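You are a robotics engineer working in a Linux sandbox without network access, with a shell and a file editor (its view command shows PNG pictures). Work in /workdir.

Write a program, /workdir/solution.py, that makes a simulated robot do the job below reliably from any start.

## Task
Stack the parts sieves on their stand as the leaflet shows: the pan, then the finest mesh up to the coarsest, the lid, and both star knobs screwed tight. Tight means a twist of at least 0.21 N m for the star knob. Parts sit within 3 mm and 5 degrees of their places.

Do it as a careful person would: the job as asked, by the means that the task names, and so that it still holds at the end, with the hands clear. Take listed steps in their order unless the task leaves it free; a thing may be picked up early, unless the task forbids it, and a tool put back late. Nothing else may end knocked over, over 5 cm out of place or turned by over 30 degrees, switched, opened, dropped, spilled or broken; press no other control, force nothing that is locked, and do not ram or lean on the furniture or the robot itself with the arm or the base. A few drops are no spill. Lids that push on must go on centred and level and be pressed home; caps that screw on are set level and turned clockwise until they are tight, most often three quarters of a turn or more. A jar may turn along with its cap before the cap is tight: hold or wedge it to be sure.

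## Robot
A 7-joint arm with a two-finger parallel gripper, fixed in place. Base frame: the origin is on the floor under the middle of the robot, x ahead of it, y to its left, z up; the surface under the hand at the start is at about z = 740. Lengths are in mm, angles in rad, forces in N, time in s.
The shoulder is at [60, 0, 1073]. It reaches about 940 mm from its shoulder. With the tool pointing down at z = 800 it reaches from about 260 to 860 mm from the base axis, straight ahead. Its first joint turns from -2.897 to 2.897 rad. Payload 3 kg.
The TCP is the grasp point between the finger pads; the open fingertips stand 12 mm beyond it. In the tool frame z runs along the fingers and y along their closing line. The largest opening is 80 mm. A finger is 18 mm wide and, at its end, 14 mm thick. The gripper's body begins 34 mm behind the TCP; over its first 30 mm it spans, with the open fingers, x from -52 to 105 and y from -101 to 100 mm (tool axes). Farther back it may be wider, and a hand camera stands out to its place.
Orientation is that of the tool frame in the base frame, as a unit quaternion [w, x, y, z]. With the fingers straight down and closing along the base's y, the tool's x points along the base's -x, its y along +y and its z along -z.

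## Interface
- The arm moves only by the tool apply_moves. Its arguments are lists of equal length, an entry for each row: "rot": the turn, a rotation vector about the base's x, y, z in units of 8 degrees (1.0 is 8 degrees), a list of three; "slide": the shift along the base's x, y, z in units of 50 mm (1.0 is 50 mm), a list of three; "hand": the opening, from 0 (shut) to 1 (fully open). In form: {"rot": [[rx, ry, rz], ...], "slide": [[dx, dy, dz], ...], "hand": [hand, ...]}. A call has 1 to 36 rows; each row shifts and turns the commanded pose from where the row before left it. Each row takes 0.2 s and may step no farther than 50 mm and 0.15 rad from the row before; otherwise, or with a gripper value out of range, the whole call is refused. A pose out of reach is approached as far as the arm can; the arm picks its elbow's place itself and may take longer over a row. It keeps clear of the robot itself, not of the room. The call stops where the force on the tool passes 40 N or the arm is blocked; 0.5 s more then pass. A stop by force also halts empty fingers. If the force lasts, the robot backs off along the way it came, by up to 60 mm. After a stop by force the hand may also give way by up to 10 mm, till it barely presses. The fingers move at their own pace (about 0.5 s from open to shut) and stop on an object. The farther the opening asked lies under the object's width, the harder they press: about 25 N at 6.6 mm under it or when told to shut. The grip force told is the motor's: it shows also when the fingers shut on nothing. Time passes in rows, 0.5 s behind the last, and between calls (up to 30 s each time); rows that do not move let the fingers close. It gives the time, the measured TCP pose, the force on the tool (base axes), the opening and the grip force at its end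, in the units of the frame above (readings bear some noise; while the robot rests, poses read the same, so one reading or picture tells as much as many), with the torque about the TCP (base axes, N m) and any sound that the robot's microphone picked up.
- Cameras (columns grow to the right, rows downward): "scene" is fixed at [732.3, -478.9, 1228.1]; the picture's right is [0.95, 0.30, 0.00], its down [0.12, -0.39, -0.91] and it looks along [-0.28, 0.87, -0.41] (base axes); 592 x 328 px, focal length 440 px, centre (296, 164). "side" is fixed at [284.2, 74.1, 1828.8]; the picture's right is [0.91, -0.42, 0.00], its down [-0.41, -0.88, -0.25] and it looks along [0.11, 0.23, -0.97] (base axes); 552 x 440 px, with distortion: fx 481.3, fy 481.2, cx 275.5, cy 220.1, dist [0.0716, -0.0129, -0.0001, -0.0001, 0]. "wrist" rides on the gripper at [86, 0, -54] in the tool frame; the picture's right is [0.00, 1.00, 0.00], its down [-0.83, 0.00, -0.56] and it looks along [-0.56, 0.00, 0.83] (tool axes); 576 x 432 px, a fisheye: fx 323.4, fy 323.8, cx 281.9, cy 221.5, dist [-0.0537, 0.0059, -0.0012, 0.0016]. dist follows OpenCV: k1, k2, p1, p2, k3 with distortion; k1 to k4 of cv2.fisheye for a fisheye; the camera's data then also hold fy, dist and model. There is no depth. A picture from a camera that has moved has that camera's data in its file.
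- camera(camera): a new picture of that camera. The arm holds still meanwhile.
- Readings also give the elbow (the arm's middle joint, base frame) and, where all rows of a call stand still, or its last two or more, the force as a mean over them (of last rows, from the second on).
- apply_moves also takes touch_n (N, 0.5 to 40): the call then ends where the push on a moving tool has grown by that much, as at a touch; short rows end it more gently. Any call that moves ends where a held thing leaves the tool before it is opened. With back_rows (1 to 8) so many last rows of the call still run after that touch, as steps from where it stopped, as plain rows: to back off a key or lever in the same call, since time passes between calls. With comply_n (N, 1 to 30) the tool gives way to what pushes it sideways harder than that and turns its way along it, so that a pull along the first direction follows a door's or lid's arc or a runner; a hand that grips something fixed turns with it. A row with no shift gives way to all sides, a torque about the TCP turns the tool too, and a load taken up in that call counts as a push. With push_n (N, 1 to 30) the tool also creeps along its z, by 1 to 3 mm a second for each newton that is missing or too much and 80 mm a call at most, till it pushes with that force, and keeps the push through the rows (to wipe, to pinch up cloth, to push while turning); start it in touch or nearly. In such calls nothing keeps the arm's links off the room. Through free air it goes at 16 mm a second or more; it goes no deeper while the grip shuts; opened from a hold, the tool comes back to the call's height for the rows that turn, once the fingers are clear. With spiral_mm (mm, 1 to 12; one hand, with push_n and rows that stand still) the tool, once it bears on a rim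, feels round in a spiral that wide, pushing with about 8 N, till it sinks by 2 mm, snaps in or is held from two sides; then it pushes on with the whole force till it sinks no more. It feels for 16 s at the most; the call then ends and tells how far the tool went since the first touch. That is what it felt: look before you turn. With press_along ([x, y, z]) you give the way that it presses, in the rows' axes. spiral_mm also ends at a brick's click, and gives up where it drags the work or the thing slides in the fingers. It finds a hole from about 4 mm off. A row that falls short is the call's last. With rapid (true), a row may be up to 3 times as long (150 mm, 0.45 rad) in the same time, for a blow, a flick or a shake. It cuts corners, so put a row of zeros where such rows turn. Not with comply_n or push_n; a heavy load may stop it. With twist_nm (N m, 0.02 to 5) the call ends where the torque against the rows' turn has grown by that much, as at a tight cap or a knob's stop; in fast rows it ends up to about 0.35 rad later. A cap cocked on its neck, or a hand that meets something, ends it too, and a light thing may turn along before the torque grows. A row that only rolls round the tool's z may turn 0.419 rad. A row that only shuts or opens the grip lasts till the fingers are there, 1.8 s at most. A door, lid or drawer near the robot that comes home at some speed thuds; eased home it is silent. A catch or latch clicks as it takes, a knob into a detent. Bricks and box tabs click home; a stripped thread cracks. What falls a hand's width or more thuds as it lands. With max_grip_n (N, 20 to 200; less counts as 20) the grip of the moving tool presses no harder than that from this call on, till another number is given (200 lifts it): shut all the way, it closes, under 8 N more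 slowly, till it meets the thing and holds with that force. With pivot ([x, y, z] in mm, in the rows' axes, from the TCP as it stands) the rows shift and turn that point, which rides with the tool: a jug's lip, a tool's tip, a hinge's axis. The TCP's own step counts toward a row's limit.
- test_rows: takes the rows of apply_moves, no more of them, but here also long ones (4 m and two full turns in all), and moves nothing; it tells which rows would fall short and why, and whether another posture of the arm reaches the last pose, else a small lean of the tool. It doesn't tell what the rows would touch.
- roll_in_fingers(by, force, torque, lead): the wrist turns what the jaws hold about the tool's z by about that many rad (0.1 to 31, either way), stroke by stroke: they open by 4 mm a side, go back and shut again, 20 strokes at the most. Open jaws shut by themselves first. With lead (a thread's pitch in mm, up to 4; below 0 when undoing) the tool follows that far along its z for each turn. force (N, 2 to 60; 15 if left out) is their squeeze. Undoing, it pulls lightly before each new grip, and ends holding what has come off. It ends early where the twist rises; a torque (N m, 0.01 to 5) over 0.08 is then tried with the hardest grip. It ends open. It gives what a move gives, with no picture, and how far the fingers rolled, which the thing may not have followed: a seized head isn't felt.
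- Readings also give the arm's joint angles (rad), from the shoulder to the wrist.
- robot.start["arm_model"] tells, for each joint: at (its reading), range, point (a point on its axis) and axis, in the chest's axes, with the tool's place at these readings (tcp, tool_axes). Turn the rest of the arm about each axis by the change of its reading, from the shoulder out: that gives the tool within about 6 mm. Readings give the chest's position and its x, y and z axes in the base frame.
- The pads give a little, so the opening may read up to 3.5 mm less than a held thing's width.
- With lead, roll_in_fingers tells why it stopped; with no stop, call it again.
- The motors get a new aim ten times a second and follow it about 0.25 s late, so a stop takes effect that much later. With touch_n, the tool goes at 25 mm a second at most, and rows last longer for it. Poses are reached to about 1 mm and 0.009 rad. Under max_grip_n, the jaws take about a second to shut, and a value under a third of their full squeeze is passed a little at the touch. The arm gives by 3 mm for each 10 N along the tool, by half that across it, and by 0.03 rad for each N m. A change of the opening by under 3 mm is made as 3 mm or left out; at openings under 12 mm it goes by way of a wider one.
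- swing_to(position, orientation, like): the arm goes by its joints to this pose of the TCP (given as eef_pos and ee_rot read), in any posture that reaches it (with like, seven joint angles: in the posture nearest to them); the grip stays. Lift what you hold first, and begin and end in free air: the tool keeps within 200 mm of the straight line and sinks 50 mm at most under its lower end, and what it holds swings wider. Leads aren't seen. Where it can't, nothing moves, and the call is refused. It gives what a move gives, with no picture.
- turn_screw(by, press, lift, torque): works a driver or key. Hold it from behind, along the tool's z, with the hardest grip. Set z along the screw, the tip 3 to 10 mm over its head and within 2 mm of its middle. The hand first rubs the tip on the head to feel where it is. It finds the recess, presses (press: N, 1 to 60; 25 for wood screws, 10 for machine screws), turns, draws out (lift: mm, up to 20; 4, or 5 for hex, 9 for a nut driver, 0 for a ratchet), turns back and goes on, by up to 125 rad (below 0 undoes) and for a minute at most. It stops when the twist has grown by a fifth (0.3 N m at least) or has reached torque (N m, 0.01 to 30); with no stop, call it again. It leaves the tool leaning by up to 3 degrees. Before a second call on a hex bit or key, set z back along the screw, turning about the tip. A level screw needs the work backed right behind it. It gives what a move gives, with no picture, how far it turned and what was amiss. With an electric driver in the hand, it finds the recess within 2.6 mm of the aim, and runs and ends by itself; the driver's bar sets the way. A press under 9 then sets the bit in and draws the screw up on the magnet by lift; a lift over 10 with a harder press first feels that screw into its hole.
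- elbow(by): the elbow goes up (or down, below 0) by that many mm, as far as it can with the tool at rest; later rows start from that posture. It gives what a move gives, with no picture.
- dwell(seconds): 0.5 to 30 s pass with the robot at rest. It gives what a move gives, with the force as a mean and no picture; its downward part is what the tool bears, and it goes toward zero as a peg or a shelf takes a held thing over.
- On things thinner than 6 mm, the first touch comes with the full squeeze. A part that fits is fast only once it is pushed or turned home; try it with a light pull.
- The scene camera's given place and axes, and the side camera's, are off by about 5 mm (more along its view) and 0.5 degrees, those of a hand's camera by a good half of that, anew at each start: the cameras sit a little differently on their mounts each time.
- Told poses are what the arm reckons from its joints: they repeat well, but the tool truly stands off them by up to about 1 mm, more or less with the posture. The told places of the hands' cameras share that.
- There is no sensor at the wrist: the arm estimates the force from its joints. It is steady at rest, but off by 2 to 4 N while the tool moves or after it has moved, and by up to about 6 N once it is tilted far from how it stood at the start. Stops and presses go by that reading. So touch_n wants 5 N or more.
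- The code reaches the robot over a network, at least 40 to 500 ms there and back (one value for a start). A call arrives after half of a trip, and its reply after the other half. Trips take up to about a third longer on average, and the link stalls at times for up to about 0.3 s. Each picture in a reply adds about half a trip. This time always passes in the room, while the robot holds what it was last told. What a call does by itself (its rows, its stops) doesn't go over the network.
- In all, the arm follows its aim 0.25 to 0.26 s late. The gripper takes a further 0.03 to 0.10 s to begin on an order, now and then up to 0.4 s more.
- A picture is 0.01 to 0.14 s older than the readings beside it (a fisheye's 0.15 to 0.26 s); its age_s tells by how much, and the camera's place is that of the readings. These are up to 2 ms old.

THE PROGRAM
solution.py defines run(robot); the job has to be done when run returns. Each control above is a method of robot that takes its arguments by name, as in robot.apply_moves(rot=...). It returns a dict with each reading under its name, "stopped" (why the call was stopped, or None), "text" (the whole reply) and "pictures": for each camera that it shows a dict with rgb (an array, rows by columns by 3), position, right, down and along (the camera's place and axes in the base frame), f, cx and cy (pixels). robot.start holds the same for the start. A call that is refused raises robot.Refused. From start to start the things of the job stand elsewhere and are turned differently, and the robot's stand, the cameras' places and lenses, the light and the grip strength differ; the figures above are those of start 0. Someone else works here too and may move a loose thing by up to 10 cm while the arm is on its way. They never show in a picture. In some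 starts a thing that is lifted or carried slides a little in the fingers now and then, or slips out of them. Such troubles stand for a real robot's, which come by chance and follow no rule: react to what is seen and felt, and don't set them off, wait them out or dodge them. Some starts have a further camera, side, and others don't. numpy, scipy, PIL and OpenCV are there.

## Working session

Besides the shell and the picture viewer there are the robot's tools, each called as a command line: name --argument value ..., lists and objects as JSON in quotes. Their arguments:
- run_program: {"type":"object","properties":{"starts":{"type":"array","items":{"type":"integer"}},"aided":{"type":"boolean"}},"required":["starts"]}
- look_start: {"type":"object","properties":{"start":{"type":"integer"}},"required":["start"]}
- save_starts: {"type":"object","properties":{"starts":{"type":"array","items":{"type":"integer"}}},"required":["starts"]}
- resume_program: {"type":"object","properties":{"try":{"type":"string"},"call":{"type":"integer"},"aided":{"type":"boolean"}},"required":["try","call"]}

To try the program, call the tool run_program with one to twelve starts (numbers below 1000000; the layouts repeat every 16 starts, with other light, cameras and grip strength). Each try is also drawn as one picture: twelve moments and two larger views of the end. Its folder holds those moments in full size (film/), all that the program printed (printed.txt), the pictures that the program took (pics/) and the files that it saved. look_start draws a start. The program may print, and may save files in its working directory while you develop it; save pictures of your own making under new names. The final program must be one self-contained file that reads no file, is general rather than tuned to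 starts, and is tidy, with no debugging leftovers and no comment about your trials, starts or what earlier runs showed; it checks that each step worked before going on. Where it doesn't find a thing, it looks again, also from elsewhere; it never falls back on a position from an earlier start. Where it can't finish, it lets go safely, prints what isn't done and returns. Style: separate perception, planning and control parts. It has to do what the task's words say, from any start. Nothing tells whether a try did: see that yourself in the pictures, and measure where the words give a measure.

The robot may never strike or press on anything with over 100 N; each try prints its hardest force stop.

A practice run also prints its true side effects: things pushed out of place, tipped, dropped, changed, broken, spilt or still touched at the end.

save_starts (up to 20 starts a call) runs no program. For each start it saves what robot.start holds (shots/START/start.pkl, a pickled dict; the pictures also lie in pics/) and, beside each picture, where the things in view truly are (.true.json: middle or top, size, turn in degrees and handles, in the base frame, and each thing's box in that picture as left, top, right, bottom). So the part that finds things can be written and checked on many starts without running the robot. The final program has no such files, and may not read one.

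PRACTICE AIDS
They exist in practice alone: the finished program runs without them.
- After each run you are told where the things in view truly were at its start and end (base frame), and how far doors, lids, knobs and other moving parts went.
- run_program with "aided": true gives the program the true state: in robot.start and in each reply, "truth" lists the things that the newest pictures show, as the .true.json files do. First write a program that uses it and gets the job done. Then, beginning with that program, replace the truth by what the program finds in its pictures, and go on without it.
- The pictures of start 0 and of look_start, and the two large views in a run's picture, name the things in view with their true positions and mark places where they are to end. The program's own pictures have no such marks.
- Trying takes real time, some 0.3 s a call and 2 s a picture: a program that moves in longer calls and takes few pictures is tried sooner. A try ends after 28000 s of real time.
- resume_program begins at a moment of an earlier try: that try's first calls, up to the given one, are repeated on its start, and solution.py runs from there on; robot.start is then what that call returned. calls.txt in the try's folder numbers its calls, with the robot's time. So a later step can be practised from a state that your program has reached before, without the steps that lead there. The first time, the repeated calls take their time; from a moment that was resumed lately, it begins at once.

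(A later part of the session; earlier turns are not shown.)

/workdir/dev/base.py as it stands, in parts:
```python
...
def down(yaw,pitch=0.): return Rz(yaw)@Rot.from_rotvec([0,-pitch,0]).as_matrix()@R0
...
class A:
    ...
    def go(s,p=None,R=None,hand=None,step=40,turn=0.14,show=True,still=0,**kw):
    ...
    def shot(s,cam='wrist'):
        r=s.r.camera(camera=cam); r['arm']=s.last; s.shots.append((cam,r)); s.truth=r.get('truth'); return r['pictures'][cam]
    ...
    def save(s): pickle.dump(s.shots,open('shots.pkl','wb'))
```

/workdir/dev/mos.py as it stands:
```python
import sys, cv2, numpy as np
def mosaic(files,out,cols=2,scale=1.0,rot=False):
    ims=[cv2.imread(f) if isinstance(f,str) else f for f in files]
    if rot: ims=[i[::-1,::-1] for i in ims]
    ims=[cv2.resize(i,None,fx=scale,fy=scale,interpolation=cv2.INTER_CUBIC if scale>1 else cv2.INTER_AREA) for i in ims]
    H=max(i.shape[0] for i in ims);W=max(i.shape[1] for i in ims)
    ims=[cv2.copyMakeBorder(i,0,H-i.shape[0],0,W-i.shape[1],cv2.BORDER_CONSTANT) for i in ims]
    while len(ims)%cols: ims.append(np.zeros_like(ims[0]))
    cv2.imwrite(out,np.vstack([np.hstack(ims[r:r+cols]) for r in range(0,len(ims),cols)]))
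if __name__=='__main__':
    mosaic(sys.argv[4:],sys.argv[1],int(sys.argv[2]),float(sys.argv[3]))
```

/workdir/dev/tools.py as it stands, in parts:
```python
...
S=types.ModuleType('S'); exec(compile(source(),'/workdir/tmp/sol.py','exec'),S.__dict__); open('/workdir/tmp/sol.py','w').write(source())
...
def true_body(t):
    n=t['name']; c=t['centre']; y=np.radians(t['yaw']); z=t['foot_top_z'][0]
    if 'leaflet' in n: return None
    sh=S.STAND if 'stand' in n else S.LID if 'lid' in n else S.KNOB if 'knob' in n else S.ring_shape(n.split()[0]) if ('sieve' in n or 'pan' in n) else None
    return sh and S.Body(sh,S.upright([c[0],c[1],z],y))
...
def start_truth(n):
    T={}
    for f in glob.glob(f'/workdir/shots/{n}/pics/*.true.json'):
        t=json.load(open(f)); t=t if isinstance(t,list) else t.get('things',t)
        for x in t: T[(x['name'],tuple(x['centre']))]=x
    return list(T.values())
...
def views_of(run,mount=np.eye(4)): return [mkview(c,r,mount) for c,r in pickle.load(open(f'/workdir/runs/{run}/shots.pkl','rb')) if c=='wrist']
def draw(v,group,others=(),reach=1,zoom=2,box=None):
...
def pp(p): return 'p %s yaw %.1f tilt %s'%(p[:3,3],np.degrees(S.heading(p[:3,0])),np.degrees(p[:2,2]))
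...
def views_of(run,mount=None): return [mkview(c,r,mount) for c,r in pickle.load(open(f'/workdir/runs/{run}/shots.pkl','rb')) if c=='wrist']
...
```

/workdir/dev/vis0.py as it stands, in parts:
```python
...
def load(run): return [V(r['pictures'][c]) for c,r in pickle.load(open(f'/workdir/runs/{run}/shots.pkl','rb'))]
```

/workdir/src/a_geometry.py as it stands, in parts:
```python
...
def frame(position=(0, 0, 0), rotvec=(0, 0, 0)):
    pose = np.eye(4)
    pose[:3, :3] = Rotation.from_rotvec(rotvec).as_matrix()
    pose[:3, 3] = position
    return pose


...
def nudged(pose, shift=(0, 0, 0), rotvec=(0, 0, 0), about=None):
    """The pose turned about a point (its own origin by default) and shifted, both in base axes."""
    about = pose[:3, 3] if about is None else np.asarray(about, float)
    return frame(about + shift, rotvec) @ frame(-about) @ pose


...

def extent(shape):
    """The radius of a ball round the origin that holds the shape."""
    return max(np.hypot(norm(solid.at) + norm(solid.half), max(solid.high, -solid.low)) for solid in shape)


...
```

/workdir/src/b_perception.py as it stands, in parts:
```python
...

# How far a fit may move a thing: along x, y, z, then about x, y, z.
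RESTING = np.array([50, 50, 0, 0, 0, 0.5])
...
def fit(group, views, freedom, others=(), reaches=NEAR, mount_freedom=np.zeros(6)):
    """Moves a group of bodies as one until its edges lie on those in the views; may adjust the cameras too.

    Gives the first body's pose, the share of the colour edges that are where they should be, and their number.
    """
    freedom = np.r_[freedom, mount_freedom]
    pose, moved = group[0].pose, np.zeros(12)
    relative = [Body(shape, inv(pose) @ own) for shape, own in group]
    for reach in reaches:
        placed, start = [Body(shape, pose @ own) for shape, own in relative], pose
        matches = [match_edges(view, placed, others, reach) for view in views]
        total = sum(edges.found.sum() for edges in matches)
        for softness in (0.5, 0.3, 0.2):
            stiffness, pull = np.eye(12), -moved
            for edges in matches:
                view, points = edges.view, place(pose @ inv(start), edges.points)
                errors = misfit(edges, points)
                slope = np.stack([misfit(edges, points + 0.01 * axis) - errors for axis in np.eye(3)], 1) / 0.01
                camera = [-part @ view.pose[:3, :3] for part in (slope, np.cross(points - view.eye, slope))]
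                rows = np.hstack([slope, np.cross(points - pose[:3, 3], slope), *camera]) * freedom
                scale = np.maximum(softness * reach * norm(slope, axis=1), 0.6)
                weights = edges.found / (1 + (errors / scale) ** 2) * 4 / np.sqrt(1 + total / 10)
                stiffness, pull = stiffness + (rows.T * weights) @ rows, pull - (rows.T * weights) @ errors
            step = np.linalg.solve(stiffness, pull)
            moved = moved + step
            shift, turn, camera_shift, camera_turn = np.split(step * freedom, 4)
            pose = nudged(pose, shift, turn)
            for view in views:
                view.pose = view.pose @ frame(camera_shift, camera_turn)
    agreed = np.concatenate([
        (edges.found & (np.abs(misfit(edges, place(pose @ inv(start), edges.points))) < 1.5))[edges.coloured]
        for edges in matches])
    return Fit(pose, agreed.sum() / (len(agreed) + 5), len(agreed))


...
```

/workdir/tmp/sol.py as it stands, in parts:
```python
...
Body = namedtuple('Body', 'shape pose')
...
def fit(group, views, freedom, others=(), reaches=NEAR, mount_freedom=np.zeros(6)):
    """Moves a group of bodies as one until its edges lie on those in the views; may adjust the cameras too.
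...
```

View /workdir/tmp/a.png

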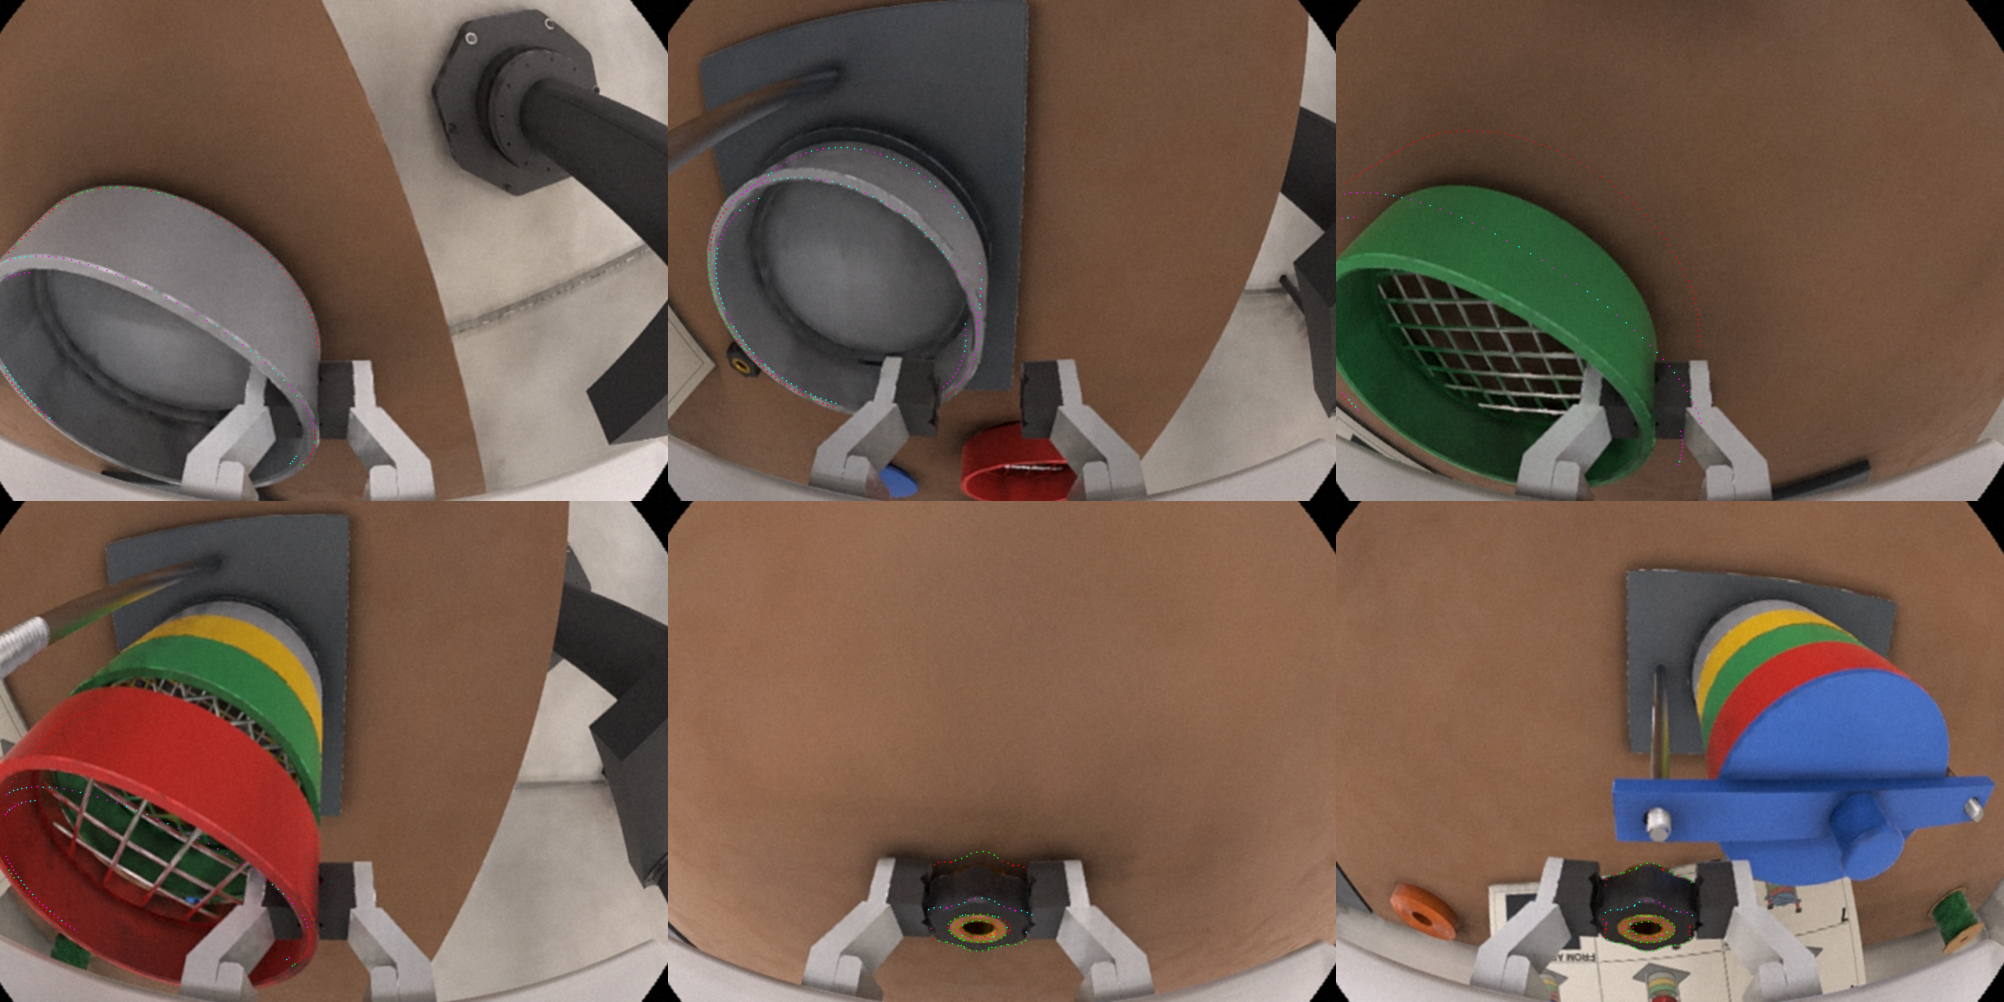

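```bash
cd /workdir; python - <<'E'
s=open('src/b_perception.py').read()
s=s.replace('''    freedom = np.r_[freedom, mount_freedom]
''','''    freedom = np.r_[freedom, mount_freedom]
    freedom[5] *= not all(is_round(body.shape) for body in group)
''')
s=s.replace('''                camera = [-part @ view.pose[:3, :3] for part in (slope, np.cross(points - view.eye, slope))]
                rows = np.hstack([slope, np.cross(points - pose[:3, 3], slope), *camera]) * freedom
''','''                camera = [-part @ view.pose[:3, :3] for part in (slope, np.cross(points - view.eye, slope))]
                rows = np.hstack([slope, np.cross(points - pose[:3, 3], slope) @ pose[:3, :3], *camera]) * freedom
''')
s=s.replace("pose = nudged(pose, shift, turn)","pose = frame(shift) @ pose @ frame(rotvec=turn)")
s=s.replace("# How far a fit may move a thing: along x, y, z, then about x, y, z.","# How far a fit may move a thing: along the base's x, y, z, then about its own x, y, z.")
open('src/b_perception.py','w').write(s)
s=open('src/a_geometry.py').read()
s=s.replace('''def extent(shape):''','''def is_round(shape):
    return all(solid.round and not solid.at.any() for solid in shape)


def extent(shape):''')
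s=s.replace("return max(np.hypot(norm(solid.at) + norm(solid.half), max(solid.high, -solid.low)) for solid in shape)","return max((np.hypot(norm(s.at) + norm(s.half), max(s.high, -s.low)) for s in shape), default=0)")
open('src/a_geometry.py','w').write(s)
E
python tmp/t1.py | tail -37
```

```text
0 grey catch [504.0, 171.0, 759.0] [740.0, 779.0] -83.0 0 p [504.16 169.86 741.4 ] yaw -83.0 tilt [-0.02 -0.36] 0.97 143
1 grey catch [502.0, 171.0, 760.0] [740.0, 779.0] -82.0 0 p [501.95 170.27 741.81] yaw -82.0 tilt [ 0.22 -0.53] 0.94 83
2 grey catch [502.0, 171.0, 819.0] [799.0, 839.0] -82.0 0 p [501.5  170.19 801.26] yaw -82.0 tilt [ 0.93 -0.38] 0.89 78
3 grey catch [433.0, 407.0, 789.0] [769.0, 809.0] -58.0 0 p [433.17 406.38 771.42] yaw -58.0 tilt [0.97 0.25] 0.56 22
4 grey catch [433.0, 406.0, 786.0] [760.0, 812.0] -57.0 6 p [432.12 407.22 768.27] yaw -57.1 tilt [ 4.05 -4.44] 0.54 19
5 grey catch [433.0, 407.0, 778.0] [753.0, 802.0] -57.0 4 p [432.84 407.73 760.31] yaw -57.0 tilt [ 2.96 -3.9 ] 0.43 16
6 grey catch [433.0, 408.0, 777.0] [753.0, 802.0] -57.0 4 p [432.34 407.8  758.94] yaw -57.0 tilt [ 3.34 -2.76] 0.90 58
7 yellow fin [103.0, 611.0, 759.0] [740.0, 779.0] -41.0 0 p [103.73 611.09 741.35] yaw -41.0 tilt [ 0.15 -0.05] 0.97 143
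8 yellow fin [102.0, 610.0, 760.0] [740.0, 779.0] -40.0 0 p [102.53 610.19 741.53] yaw -40.0 tilt [ 0.25 -0.24] 0.94 85
9 yellow fin [101.0, 610.0, 819.0] [799.0, 839.0] -40.0 0 p [102.23 609.17 801.26] yaw -40.0 tilt [-0.1   0.91] 0.87 86
10 yellow fin [433.0, 406.0, 818.0] [798.0, 838.0] -81.0 1 p [433.21 404.18 802.07] yaw -81.0 tilt [2.66 1.91] 0.75 64
11 yellow fin [434.0, 407.0, 806.0] [786.0, 825.0] -81.0 0 p [433.8  404.31 789.28] yaw -81.0 tilt [2.39 1.73] 0.75 88
12 yellow fin [434.0, 407.0, 805.0] [786.0, 825.0] -81.0 0 p [435.08 405.93 787.33] yaw -81.0 tilt [ 0.17 -0.2 ] 0.95 147
13 green medi [688.0, 231.0, 759.0] [740.0, 779.0] 24.0 0 p [688.14 230.42 741.31] yaw 24.0 tilt [-0.01 -0.35] 0.95 142
14 green medi [686.0, 231.0, 760.0] [740.0, 779.0] 24.0 0 p [686.66 230.11 741.03] yaw 24.0 tilt [ 0.22 -0.12] 0.92 84
15 green medi [686.0, 230.0, 819.0] [800.0, 839.0] 24.0 0 p [686.53 229.72 801.31] yaw 24.0 tilt [ 0.17 -0.42] 0.92 82
16 green medi [433.0, 406.0, 851.0] [831.0, 871.0] 49.0 0 p [433.28 404.9  833.03] yaw 49.0 tilt [0.39 0.05] 0.89 58
17 green medi [433.0, 406.0, 838.0] [818.0, 857.0] 49.0 0 p [433.77 405.68 820.01] yaw 49.0 tilt [ 0.5  -0.39] 0.92 82
18 green medi [433.0, 406.0, 837.0] [818.0, 857.0] 49.0 0 p [433.67 405.41 819.06] yaw 49.0 tilt [ 0.4  -0.14] 0.95 147
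19 red coarse [228.0, 487.0, 759.0] [740.0, 779.0] 122.0 0 p [228.79 486.85 741.35] yaw 122.0 tilt [ 0.21 -0.34] 0.97 143
20 red coarse [227.0, 485.0, 760.0] [740.0, 779.0] 122.0 0 p [227.32 485.4  741.09] yaw 122.0 tilt [0.27 0.03] 0.88 84
21 red coarse [227.0, 485.0, 820.0] [800.0, 840.0] 122.0 0 p [227.38 484.97 801.82] yaw 122.0 tilt [ 0.42 -0.09] 0.93 82
22 red coarse [433.0, 406.0, 883.0] [863.0, 904.0] 96.0 1 p [433.84 405.33 865.41] yaw 96.0 tilt [0.48 0.2 ] 0.88 54
23 red coarse [434.0, 406.0, 869.0] [850.0, 889.0] 96.0 0 p [434.13 406.08 851.68] yaw 96.0 tilt [ 0.21 -0.37] 0.92 84
24 red coarse [434.0, 406.0, 869.0] [850.0, 889.0] 96.0 0 p [434.09 405.8  851.46] yaw 96.0 tilt [ 0.1  -0.33] 0.96 149
25 blue sieve [284.0, 665.0, 761.0] [740.0, 783.0] -53.0 0 p [283.23 664.66 739.86] yaw -53.5 tilt [-0.15 -0.25] 0.95 193
26 blue sieve [284.0, 665.0, 764.0] [742.0, 786.0] -53.0 0 p [282.77 664.4  742.94] yaw -53.6 tilt [ 0.52 -0.05] 0.97 214
27 blue sieve [434.0, 407.0, 950.0] [928.0, 972.0] -44.0 0 p [433.86 406.5  929.41] yaw -44.3 tilt [0.13 0.09] 0.92 175
28 blue sieve [434.0, 407.0, 935.0] [913.0, 957.0] -44.0 0 p [433.74 406.11 913.99] yaw -44.3 tilt [0.08 0.09] 0.94 170
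29 blue sieve [434.0, 407.0, 926.0] [904.0, 948.0] -44.0 0 p [433.83 406.39 905.39] yaw -44.3 tilt [0.08 0.12] 0.94 170
30 blue sieve [434.0, 406.0, 926.0] [904.0, 948.0] -44.0 0 p [433.07 405.63 905.21] yaw -44.4 tilt [0.34 0.12] 0.95 162
31 blue sieve [435.0, 406.0, 903.0] [882.0, 925.0] -44.0 0 p [434.37 405.   882.63] yaw -44.2 tilt [0.28 0.16] 0.94 187
32 blue sieve [435.0, 406.0, 903.0] [882.0, 925.0] -44.0 0 p [434.56 405.18 882.59] yaw -44.5 tilt [0.15 0.05] 0.93 189
33 star knob [671.0, 96.0, 749.0] [740.0, 758.0] 30.0 0 p [668.96  95.78 742.84] yaw 29.5 tilt [ 0.76 -0.92] 0.78 95
34 star knob [673.0, 94.0, 749.0] [740.0, 758.0] 30.0 0 p [666.39  89.99 745.05] yaw 25.7 tilt [0.53 1.13] 0.60 90
35 star knob [491.0, 350.0, 937.0] [928.0, 946.0] 45.0 0 p [496.81 355.49 925.52] yaw 42.7 tilt [-2.61 -1.58] 0.64 91
36 star knob [491.0, 350.0, 924.0] [915.0, 933.0] 45.0 0 p [493.87 352.78 914.28] yaw 42.0 tilt [-1.58 -1.29] 0.61 88
```

```bash
cd /workdir; python - <<'E'
import sys,time; sys.path.insert(0,'/workdir/dev')
from tools import *
for t in start_truth(0): print({k:v for k,v in t.items() if k!='box'})
m=np.load('tmp/mount0.npy')
vs=views_of('004_start0',m); ims=[]
def fitdraw(v,name,zoom,box,fr=S.FREE):
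    B=[(t,true_body(t)) for t in v.truth]; B=[(t,b) for t,b in B if b]
    t,b=min([x for x in B if name in x[0]['name']],key=lambda x:np.linalg.norm(x[1].pose[:3,3]-v.hand.pose[:3,3]))
    oth=[x for _,x in B if x is not b]
    g=S.fit([b],[v],fr,oth); print(t['centre'],pp(g.pose),g[1:])
    return draw(v,[S.Body(b.shape,g.pose)],oth,zoom=zoom,box=box)
ims=[fitdraw(vs[13],'green',4,480),fitdraw(vs[15],'green',3,480)]
vs=views_of('003_start0',m); v5=views_of('005_start0',m)
ims2=[fitdraw(v,'knob',6,320,S.RESTING) for v in vs[19:22]]+[fitdraw(v,'knob',6,320,np.array([1,1,1,0,0,.1])) for v in v5[-3:]]
mosaic(ims,'tmp/a.png',2); mosaic(ims2,'tmp/b.png',3)
E
```

```text
{'name': 'grey catch pan', 'centre': [504.0, 171.0, 759.0], 'size': [112.0, 112.0, 39.0], 'yaw': -83.0, 'tilt': 0, 'foot_top_z': [740.0, 779.0]}
{'name': 'yellow fine sieve', 'centre': [103.0, 611.0, 759.0], 'size': [112.0, 112.0, 39.0], 'yaw': -41.0, 'tilt': 0, 'foot_top_z': [740.0, 779.0]}
{'name': 'green medium sieve', 'centre': [688.0, 231.0, 759.0], 'size': [112.0, 112.0, 39.0], 'yaw': 24.0, 'tilt': 0, 'foot_top_z': [740.0, 779.0]}
{'name': 'red coarse sieve', 'centre': [228.0, 487.0, 759.0], 'size': [112.0, 112.0, 39.0], 'yaw': 122.0, 'tilt': 0, 'foot_top_z': [740.0, 779.0]}
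{'name': 'blue sieve lid', 'centre': [284.0, 665.0, 761.0], 'size': [184.0, 112.0, 43.0], 'yaw': -53.0, 'tilt': 0, 'foot_top_z': [740.0, 783.0]}
{'name': 'star knob', 'centre': [453.0, 554.0, 749.0], 'size': [29.0, 28.0, 18.0], 'yaw': 59.0, 'tilt': 0, 'foot_top_z': [740.0, 758.0]}
{'name': 'star knob', 'centre': [671.0, 96.0, 749.0], 'size': [29.0, 28.0, 18.0], 'yaw': 30.0, 'tilt': 0, 'foot_top_z': [740.0, 758.0]}
{'name': 'sieve stand', 'centre': [435.0, 407.0, 825.0], 'size': [200.0, 140.0, 170.0], 'yaw': -45.0, 'tilt': 0, 'foot_top_z': [740.0, 909.0]}
{'name': 'leaflet', 'centre': [703.0, 588.0, 873.0], 'size': [420.0, 193.0, 265.0], 'yaw': -30.0, 'tilt': 0, 'foot_top_z': [740.0, 1005.0]}
[688.0, 231.0, 759.0] p [688.14 230.41 741.31] yaw 24.0 tilt [-0.01 -0.35] (np.float64(0.9523809523809523), 142)
[686.0, 230.0, 819.0] p [686.51 229.71 801.33] yaw 24.0 tilt [ 0.19 -0.43] (np.float64(0.9204545454545454), 83)
[671.0, 96.0, 749.0] p [671.5   97.03 740.  ] yaw 29.6 tilt [0. 0.] (np.float64(0.5196078431372549), 97)
[671.0, 96.0, 749.0] p [671.18  96.1  740.  ] yaw 34.4 tilt [0. 0.] (np.float64(0.5131578947368421), 71)
[671.0, 96.0, 749.0] p [671.25  95.91 740.  ] yaw 29.4 tilt [0. 0.] (np.float64(0.4117647058823529), 97)
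[673.0, 94.0, 749.0] p [669.91  92.26 742.72] yaw 27.2 tilt [0. 0.] (np.float64(0.6559139784946236), 88)
[491.0, 350.0, 937.0] p [492.82 351.61 928.34] yaw 44.1 tilt [0. 0.] (np.float64(0.5463917525773195), 92)
[491.0, 350.0, 924.0] p [491.48 350.59 915.86] yaw 42.8 tilt [0. 0.] (np.float64(0.693069306930693), 96)
```

View /workdir/tmp/a.png

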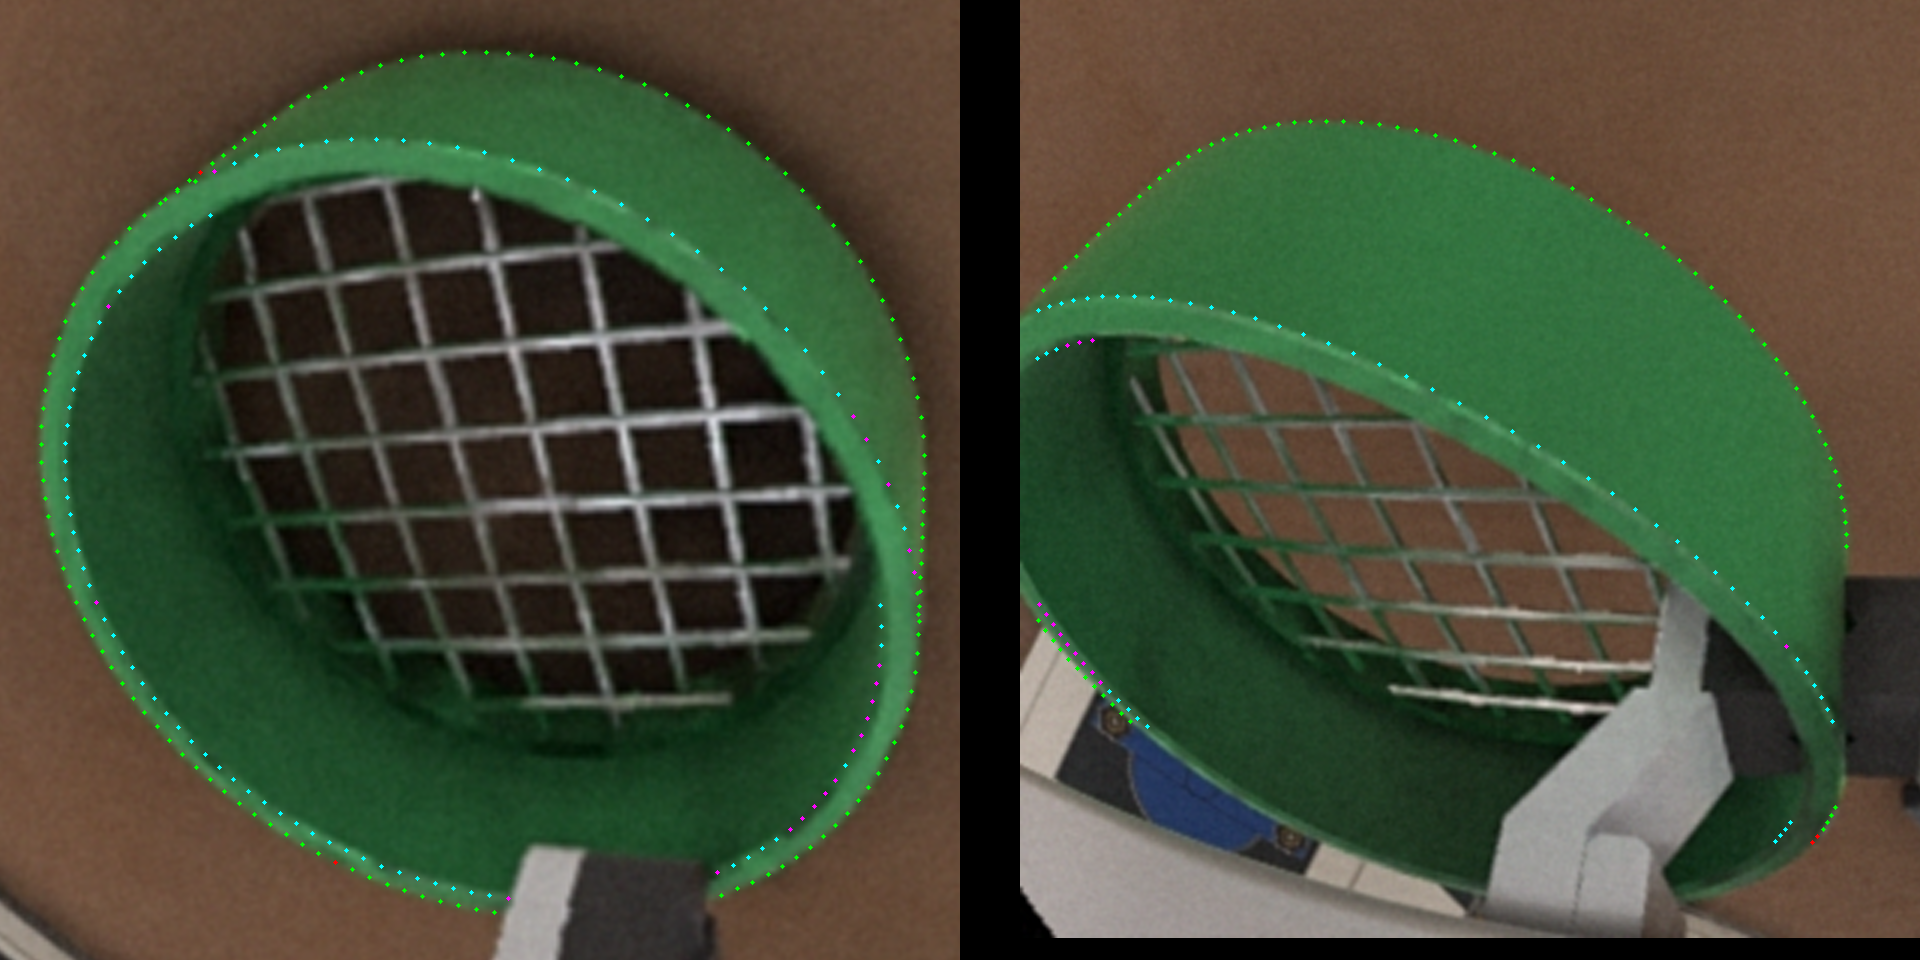

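View /workdir/tmp/b.png

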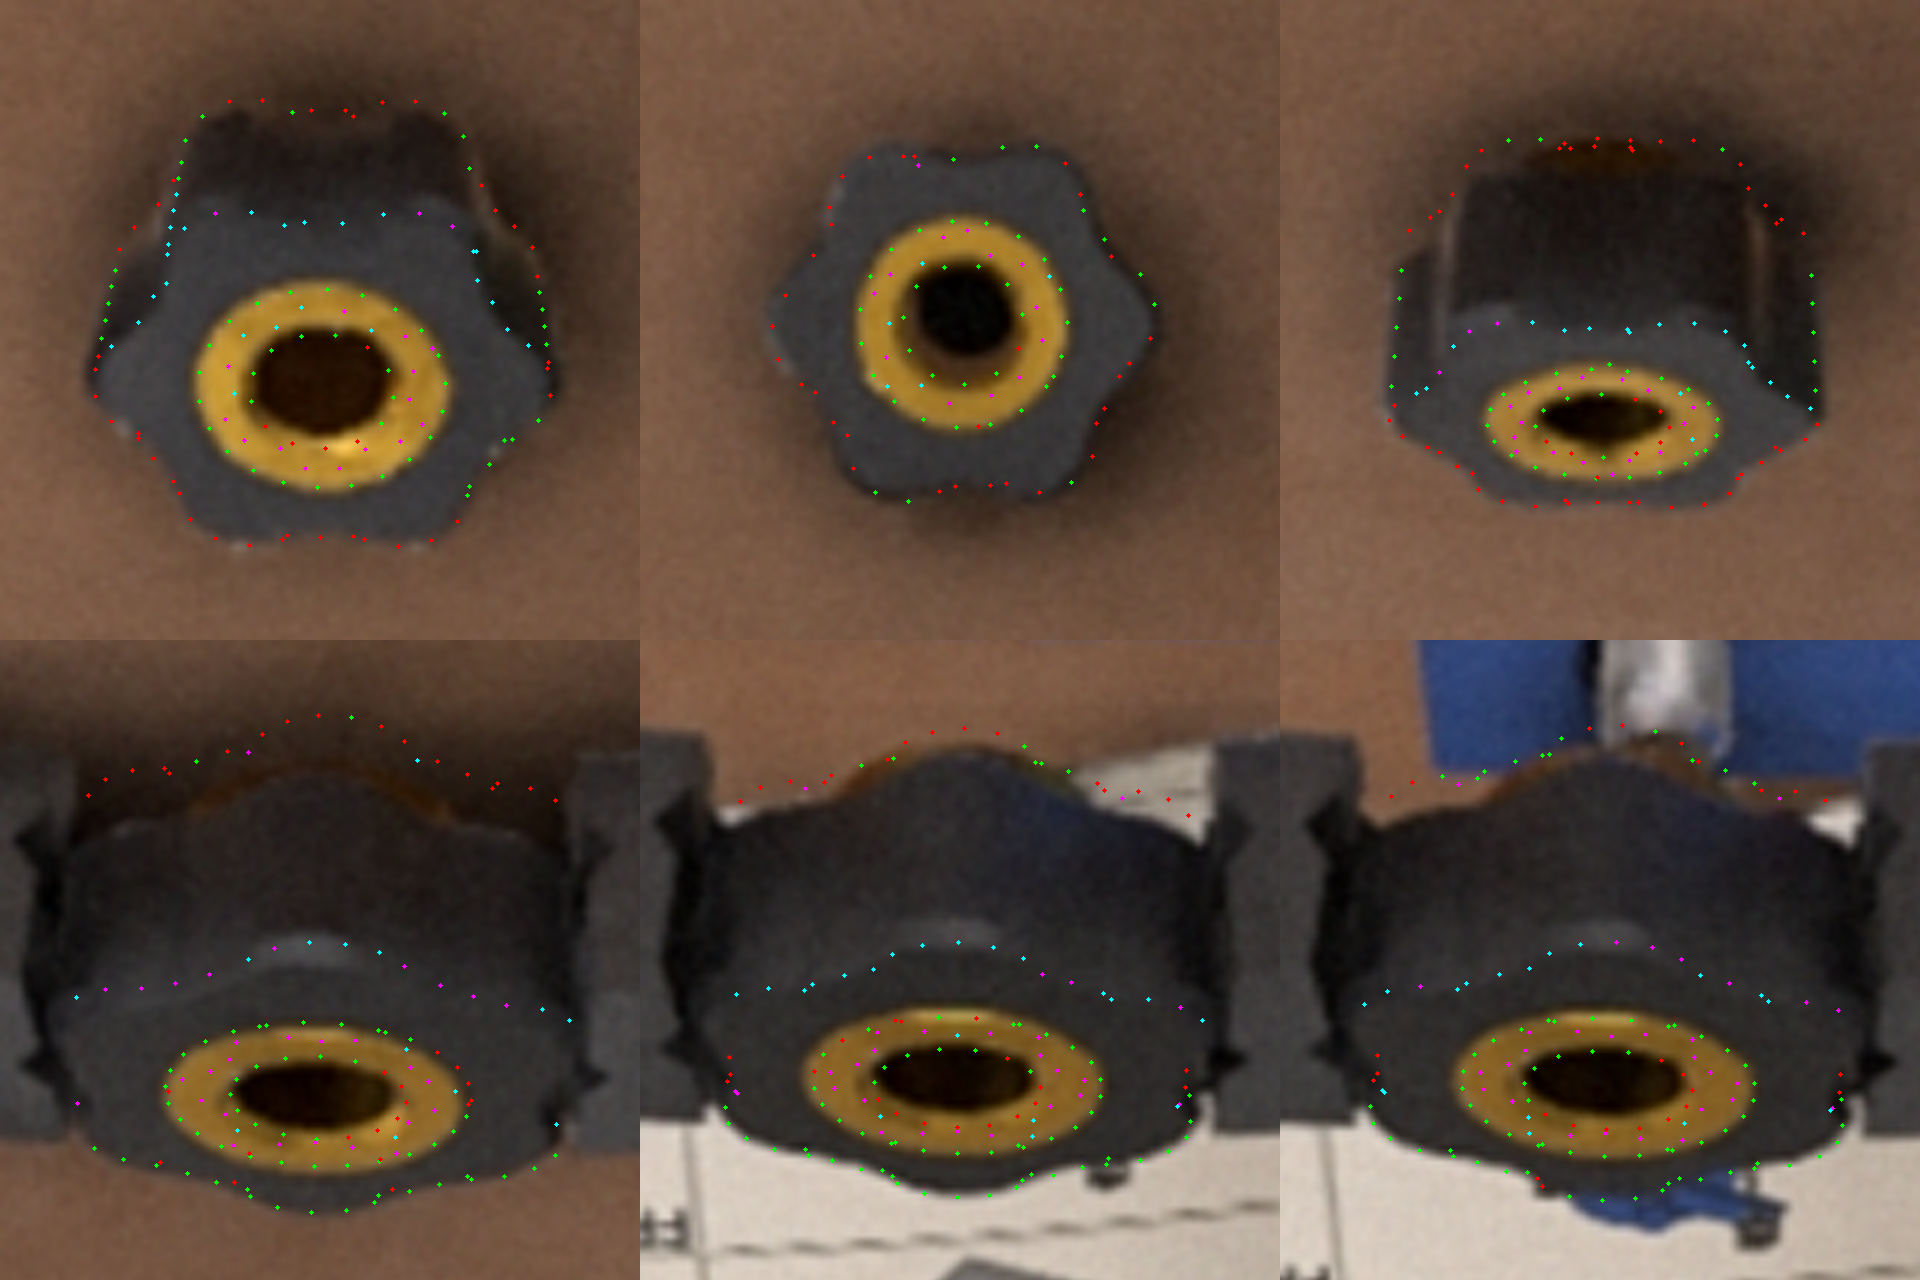

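```bash
cd /workdir; cat > dev/ex13.py <<'E'
def run(robot):
    a=A(robot,0.5)
    P=np.array([600,-40,0.]); th=np.arctan2(P[1],P[0]-60)
    a.go([450,200,1030],down(0.3)); a.go(P+[0,0,1000],down(th)); a.go(P+[0,0,900],still=1); a.shot('scene'); a.shot('side'); a.shot()
    r=robot.test_rows(rot=[[0,0,0]]*3,slide=[[1,0,0],[8,0,0],[0,0,0]],hand=[1,1,1]); print({k:v for k,v in r.items() if k!='pictures'})
    r=robot.test_rows(rot=[[0,0,0]]*2,slide=[[1,0,0],[0,0,0]],hand=[1,1]); print({k:v for k,v in r.items() if k!='pictures'})
    for yaw,pitch in [(0,25),(0,32),(0,40),(0,-40),(0,-50),(0,-60),(90,-50),(90,32),(170,-50),(170,32)]:
        a.go(P+[0,0,860]); a.go(P+[0,0,860],down(th+rad(yaw),0)); a.go(P+[0,0,860],down(th+rad(yaw),rad(pitch))); a.go(P+[0,0,800],still=1)
        a.go(P+[0,0,745],step=2.5,touch_n=5); print('PITCH',yaw,pitch,a.last['eef_pos'][2]-740,a.last['joint angles'],a.last['moment']); 
        if yaw==90: a.shot('scene')
        a.go(P+[0,0,860]); a.go(R=down(th+rad(yaw),0))
    a.save()
E
cat dev/base.py dev/ex13.py > solution.py
```

```text
(no output)
```

run_program --starts '[0]' --aided true

```text
start 0: the program ran to its end; ended at 133 s after 80 calls; force stops 0; side effects: none; picture: runs/016_start0/film.png
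truly, at the start (base frame, mm): grey catch pan middle [504.0, 171.0, 759.0], turned -83.0 degrees; yellow fine sieve middle [103.0, 611.0, 759.0], turned -41.0 degrees; green medium sieve middle [688.0, 231.0, 759.0], turned 24.0 degrees; red coarse sieve middle [228.0, 487.0, 759.0], turned 122.0 degrees; blue sieve lid middle [284.0, 665.0, 761.0], turned -53.0 degrees; star knob middle [453.0, 554.0, 749.0], turned 59.0 degrees; star knob middle [671.0, 96.0, 749.0], turned 30.0 degrees; sieve stand middle [435.0, 407.0, 825.0], turned -45.0 degrees; leaflet middle [703.0, 588.0, 873.0], turned -30.0 degrees
truly, at the end (base frame, mm): grey catch pan middle [504.0, 171.0, 759.0], turned -83.0 degrees; yellow fine sieve middle [103.0, 611.0, 759.0], turned -41.0 degrees; green medium sieve middle [688.0, 231.0, 759.0], turned 24.0 degrees; red coarse sieve middle [228.0, 487.0, 759.0], turned 122.0 degrees; blue sieve lid middle [284.0, 665.0, 761.0], turned -53.0 degrees; star knob middle [453.0, 554.0, 749.0], turned 59.0 degrees; star knob middle [671.0, 96.0, 749.0], turned 30.0 degrees
0.07, -0.04] gap 40.0 0.0 t 102.8  
PITCH 90 32 95.5 [-0.183, 0.431, -0.003, 2.152, 0.796, 0.798, -2.316] [0.0, -0.07, -0.04]
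go [600. -40. 860.] -> [601.0, -39.7, 950.8] yaw 85.6 tilt 2.38 29.15 F [0.1, -0.4, 0.2] M [0.06, 0.03, 0.11] gap 40.0 0.1 t 104.2  
go [600. -40. 860.] -> [601.9, -40.0, 950.9] yaw 85.6 tilt 0.37 -0.91 F [-0.2, 0.4, -1.2] M [0.02, -0.03, -0.01] gap 40.0 0.0 t 105.5  
go [600. -40. 860.] -> [601.9, -39.8, 950.7] yaw 85.7 tilt 0.37 -0.91 F [-0.3, 0.4, -1.1] M [0.0, -0.04, 0.0] gap 40.0 0.1 t 106.3  
go [600. -40. 860.] -> [602.1, -40.0, 950.1] yaw 166.0 tilt 1.17 0.09 F [-0.2, 0.0, 0.6] M [0.08, -0.21, -0.02] gap 40.0 0.0 t 108.9  
go [600. -40. 860.] -> [601.6, -39.9, 950.3] yaw 165.7 tilt 43.05 -10.54 F [1.0, 2.0, -1.9] M [-0.06, -0.1, 0.01] gap 40.0 0.1 t 111.6  
go [600. -40. 800.] -> [601.4, -39.5, 891.1] yaw 165.8 tilt 43.10 -10.65 F [-0.3, 1.2, -1.1] M [0.05, -0.12, -0.08] gap 40.0 0.1 t 112.8  
go [600. -40. 745.] -> [601.0, -39.7, 835.5] yaw 165.8 tilt 43.03 -10.65 F [0.2, 1.0, -0.6] M [0.1, -0.05, 0.02] gap 40.0 0.1 t 117.8  
PITCH 170 -50 95.5 [0.044, 0.367, -0.105, 2.307, -2.84, 0.419, -0.124] [0.1, -0.05, 0.02]
go [600. -40. 860.] -> [601.6, -40.0, 950.6] yaw 165.8 tilt 43.10 -10.65 F [-0.3, 0.1, -1.6] M [0.17, -0.15, 0.1] gap 40.0 0.0 t 119.0  
go [600. -40. 860.] -> [602.1, -39.5, 951.1] yaw 165.7 tilt 1.05 0.10 F [0.5, -1.1, 0.5] M [0.08, -0.01, -0.03] gap 40.0 0.1 t 121.7  
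go [600. -40. 860.] -> [602.0, -39.6, 950.8] yaw 165.7 tilt 1.15 -0.03 F [0.6, -1.1, 0.5] M [0.09, 0.01, 0.0] gap 40.0 0.1 t 122.5  
go [600. -40. 860.] -> [602.0, -39.6, 950.9] yaw 165.7 tilt 1.15 -0.03 F [0.5, -1.0, 0.5] M [0.08, -0.02, -0.02] gap 40.0 0.1 t 123.2  
go [600. -40. 860.] -> [600.9, -39.9, 951.2] yaw 165.8 tilt -28.25 7.44 F [-0.5, -1.1, -0.5] M [0.05, -0.15, -0.07] gap 40.0 0.2 t 124.6  
go [600. -40. 800.] -> [601.6, -39.8, 890.5] yaw 165.7 tilt -28.48 7.36 F [0.6, -1.4, 1.6] M [0.06, -0.11, -0.1] gap 40.0 0.0 t 125.8  
go [600. -40. 745.] -> [601.7, -40.1, 835.3] yaw 165.7 tilt -28.48 7.36 F [-0.4, -0.6, 0.5] M [-0.01, -0.05, -0.05] gap 40.0 0.0 t 130.8  
PITCH 170 32 95.29999999999995 [-0.047, 0.62, -0.059, 1.773, 0.115, 1.286, -3.06] [-0.01, -0.05, -0.05]
go [600. -40. 860.] -> [601.0, -39.4, 950.3] yaw 165.7 tilt -28.36 7.34 F [-1.9, -0.6, -1.0] M [0.05, -0.23, -0.01] gap 40.0 0.1 t 132.0  
go [600. -40. 860.] -> [601.7, -39.8, 951.2] yaw 165.6 tilt 0.91 -0.11 F [-0.8, -0.3, 0.3] M [-0.08, -0.22, 0.06] gap 40.0 0.0 t 133.4
```

```bash
cd /workdir; grep -v "^go" runs/016_start0/printed.txt | cut -c1-700; grep "745" runs/016_start0/printed.txt | cut -c1-200
```

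```text
{'stopped': None, 'text': 'would fall short: row 2, 3 (row 2: the arm is stretched; short by 185.0 mm and 0.0 rad; no clear posture reaches the last pose from here)', 'would fall short': 'row 2, 3 (row 2: the arm is stretched; short by 185.0 mm and 0.0 rad; no clear posture reaches the last pose from here)', 'truth': [{'name': 'grey catch pan', 'centre': [504.0, 171.0, 759.0], 'size': [112.0, 112.0, 39.0], 'yaw': -83.0, 'tilt': 0, 'foot_top_z': [740.0, 779.0]}, {'name': 'yellow fine sieve', 'centre': [103.0, 611.0, 759.0], 'size': [112.0, 112.0, 39.0], 'yaw': -41.0, 'tilt': 0, 'foot_top_z': [740.0, 779.0]}, {'name': 'green medium sieve', 'centre': [688.0, 231.0, 759.0], 'size': [112.0, 112.0
{'stopped': None, 'text': 'every row is in reach', 'every row is in reach': '', 'truth': [{'name': 'grey catch pan', 'centre': [504.0, 171.0, 759.0], 'size': [112.0, 112.0, 39.0], 'yaw': -83.0, 'tilt': 0, 'foot_top_z': [740.0, 779.0]}, {'name': 'yellow fine sieve', 'centre': [103.0, 611.0, 759.0], 'size': [112.0, 112.0, 39.0], 'yaw': -41.0, 'tilt': 0, 'foot_top_z': [740.0, 779.0]}, {'name': 'green medium sieve', 'centre': [688.0, 231.0, 759.0], 'size': [112.0, 112.0, 39.0], 'yaw': 24.0, 'tilt': 0, 'foot_top_z': [740.0, 779.0]}, {'name': 'red coarse sieve', 'centre': [228.0, 487.0, 759.0], 'size': [112.0, 112.0, 39.0], 'yaw': 122.0, 'tilt': 0, 'foot_top_z': [740.0, 779.0]}, {'name': 'blue sie
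PITCH 0 25 14.700000000000045 [-0.358, 0.688, 0.417, 2.339, 0.733, -0.382, -0.766] [-0.13, -0.24, 0.07]
PITCH 0 32 15.200000000000045 [-0.401, 0.738, 0.408, 2.4, 0.415, -0.571, -0.517] [0.03, 0.09, 0.07]
PITCH 0 40 96.5 [-0.068, 0.487, 0.0, 2.546, 0.017, -0.579, -0.01] [-0.08, -0.06, 0.08]
PITCH 0 -40 96.10000000000002 [0.058, 0.749, -0.159, 1.574, 0.089, 1.543, -0.063] [0.0, -0.12, -0.04]
PITCH 0 -50 96.29999999999995 [0.051, 0.892, -0.169, 1.36, 0.098, 1.791, -0.07] [0.02, -0.07, 0.02]
PITCH 0 -60 96.20000000000005 [0.014, 1.063, -0.14, 1.096, 0.082, 2.056, -0.058] [0.08, -0.14, -0.1]
PITCH 90 -50 96.20000000000005 [0.321, 0.534, -0.175, 2.061, -0.932, 1.052, -0.644] [-0.16, -0.17, 0.23]
PITCH 90 32 95.5 [-0.183, 0.431, -0.003, 2.152, 0.796, 0.798, -2.316] [0.0, -0.07, -0.04]
PITCH 170 -50 95.5 [0.044, 0.367, -0.105, 2.307, -2.84, 0.419, -0.124] [0.1, -0.05, 0.02]
PITCH 170 32 95.29999999999995 [-0.047, 0.62, -0.059, 1.773, 0.115, 1.286, -3.06] [-0.01, -0.05, -0.05]
go [600. -40. 745.] -> [599.6, -40.2, 754.7] yaw -4.3 tilt 24.02 -1.56 F [-0.2, 1.3, -1.5] M [-0.13, -0.24, 0.07] gap 40.0 0.0 t 15.1 stopped in row 20: the force on the tool changed by as much  
go [600. -40. 745.] -> [600.4, -39.7, 755.2] yaw -4.1 tilt 30.44 -2.32 F [1.3, 0.2, 0.7] M [0.03, 0.09, 0.07] gap 39.8 0.1 t 27.1 stopped in row 20: the force on the tool changed by as much  
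go [600. -40. 745.] -> [601.9, -39.5, 836.5] yaw -4.1 tilt 36.26 -2.97 F [-1.2, 0.8, -0.9] M [-0.08, -0.06, 0.08] gap 40.0 0.1 t 36.7  ['out of reach, approached as far as the arm can: row 6 (row 6: j
go [600. -40. 745.] -> [601.7, -39.8, 836.1] yaw -4.2 tilt -37.50 2.65 F [0.6, -1.5, 0.9] M [0.0, -0.12, -0.04] gap 40.0 0.0 t 49.0  
go [600. -40. 745.] -> [601.9, -39.8, 836.3] yaw -4.2 tilt -44.39 3.28 F [0.5, -0.7, 1.0] M [0.02, -0.07, 0.02] gap 40.0 0.1 t 61.5  
go [600. -40. 745.] -> [601.7, -40.1, 836.2] yaw -4.6 tilt -50.03 3.44 F [-1.6, -2.0, 0.8] M [0.08, -0.14, -0.1] gap 40.0 0.0 t 74.9  
go [600. -40. 745.] -> [601.3, -39.6, 836.2] yaw 85.5 tilt -2.96 -44.51 F [-1.2, 0.7, -1.4] M [-0.16, -0.17, 0.23] gap 40.0 0.1 t 90.3  
go [600. -40. 745.] -> [601.6, -39.3, 835.5] yaw 85.6 tilt 2.31 29.22 F [-0.8, -1.4, 1.4] M [0.0, -0.07, -0.04] gap 40.0 0.0 t 102.8  
go [600. -40. 745.] -> [601.0, -39.7, 835.5] yaw 165.8 tilt 43.03 -10.65 F [0.2, 1.0, -0.6] M [0.1, -0.05, 0.02] gap 40.0 0.1 t 117.8  
go [600. -40. 745.] -> [601.7, -40.1, 835.3] yaw 165.7 tilt -28.48 7.36 F [-0.4, -0.6, 0.5] M [-0.01, -0.05, -0.05] gap 40.0 0.0 t 130.8  
```

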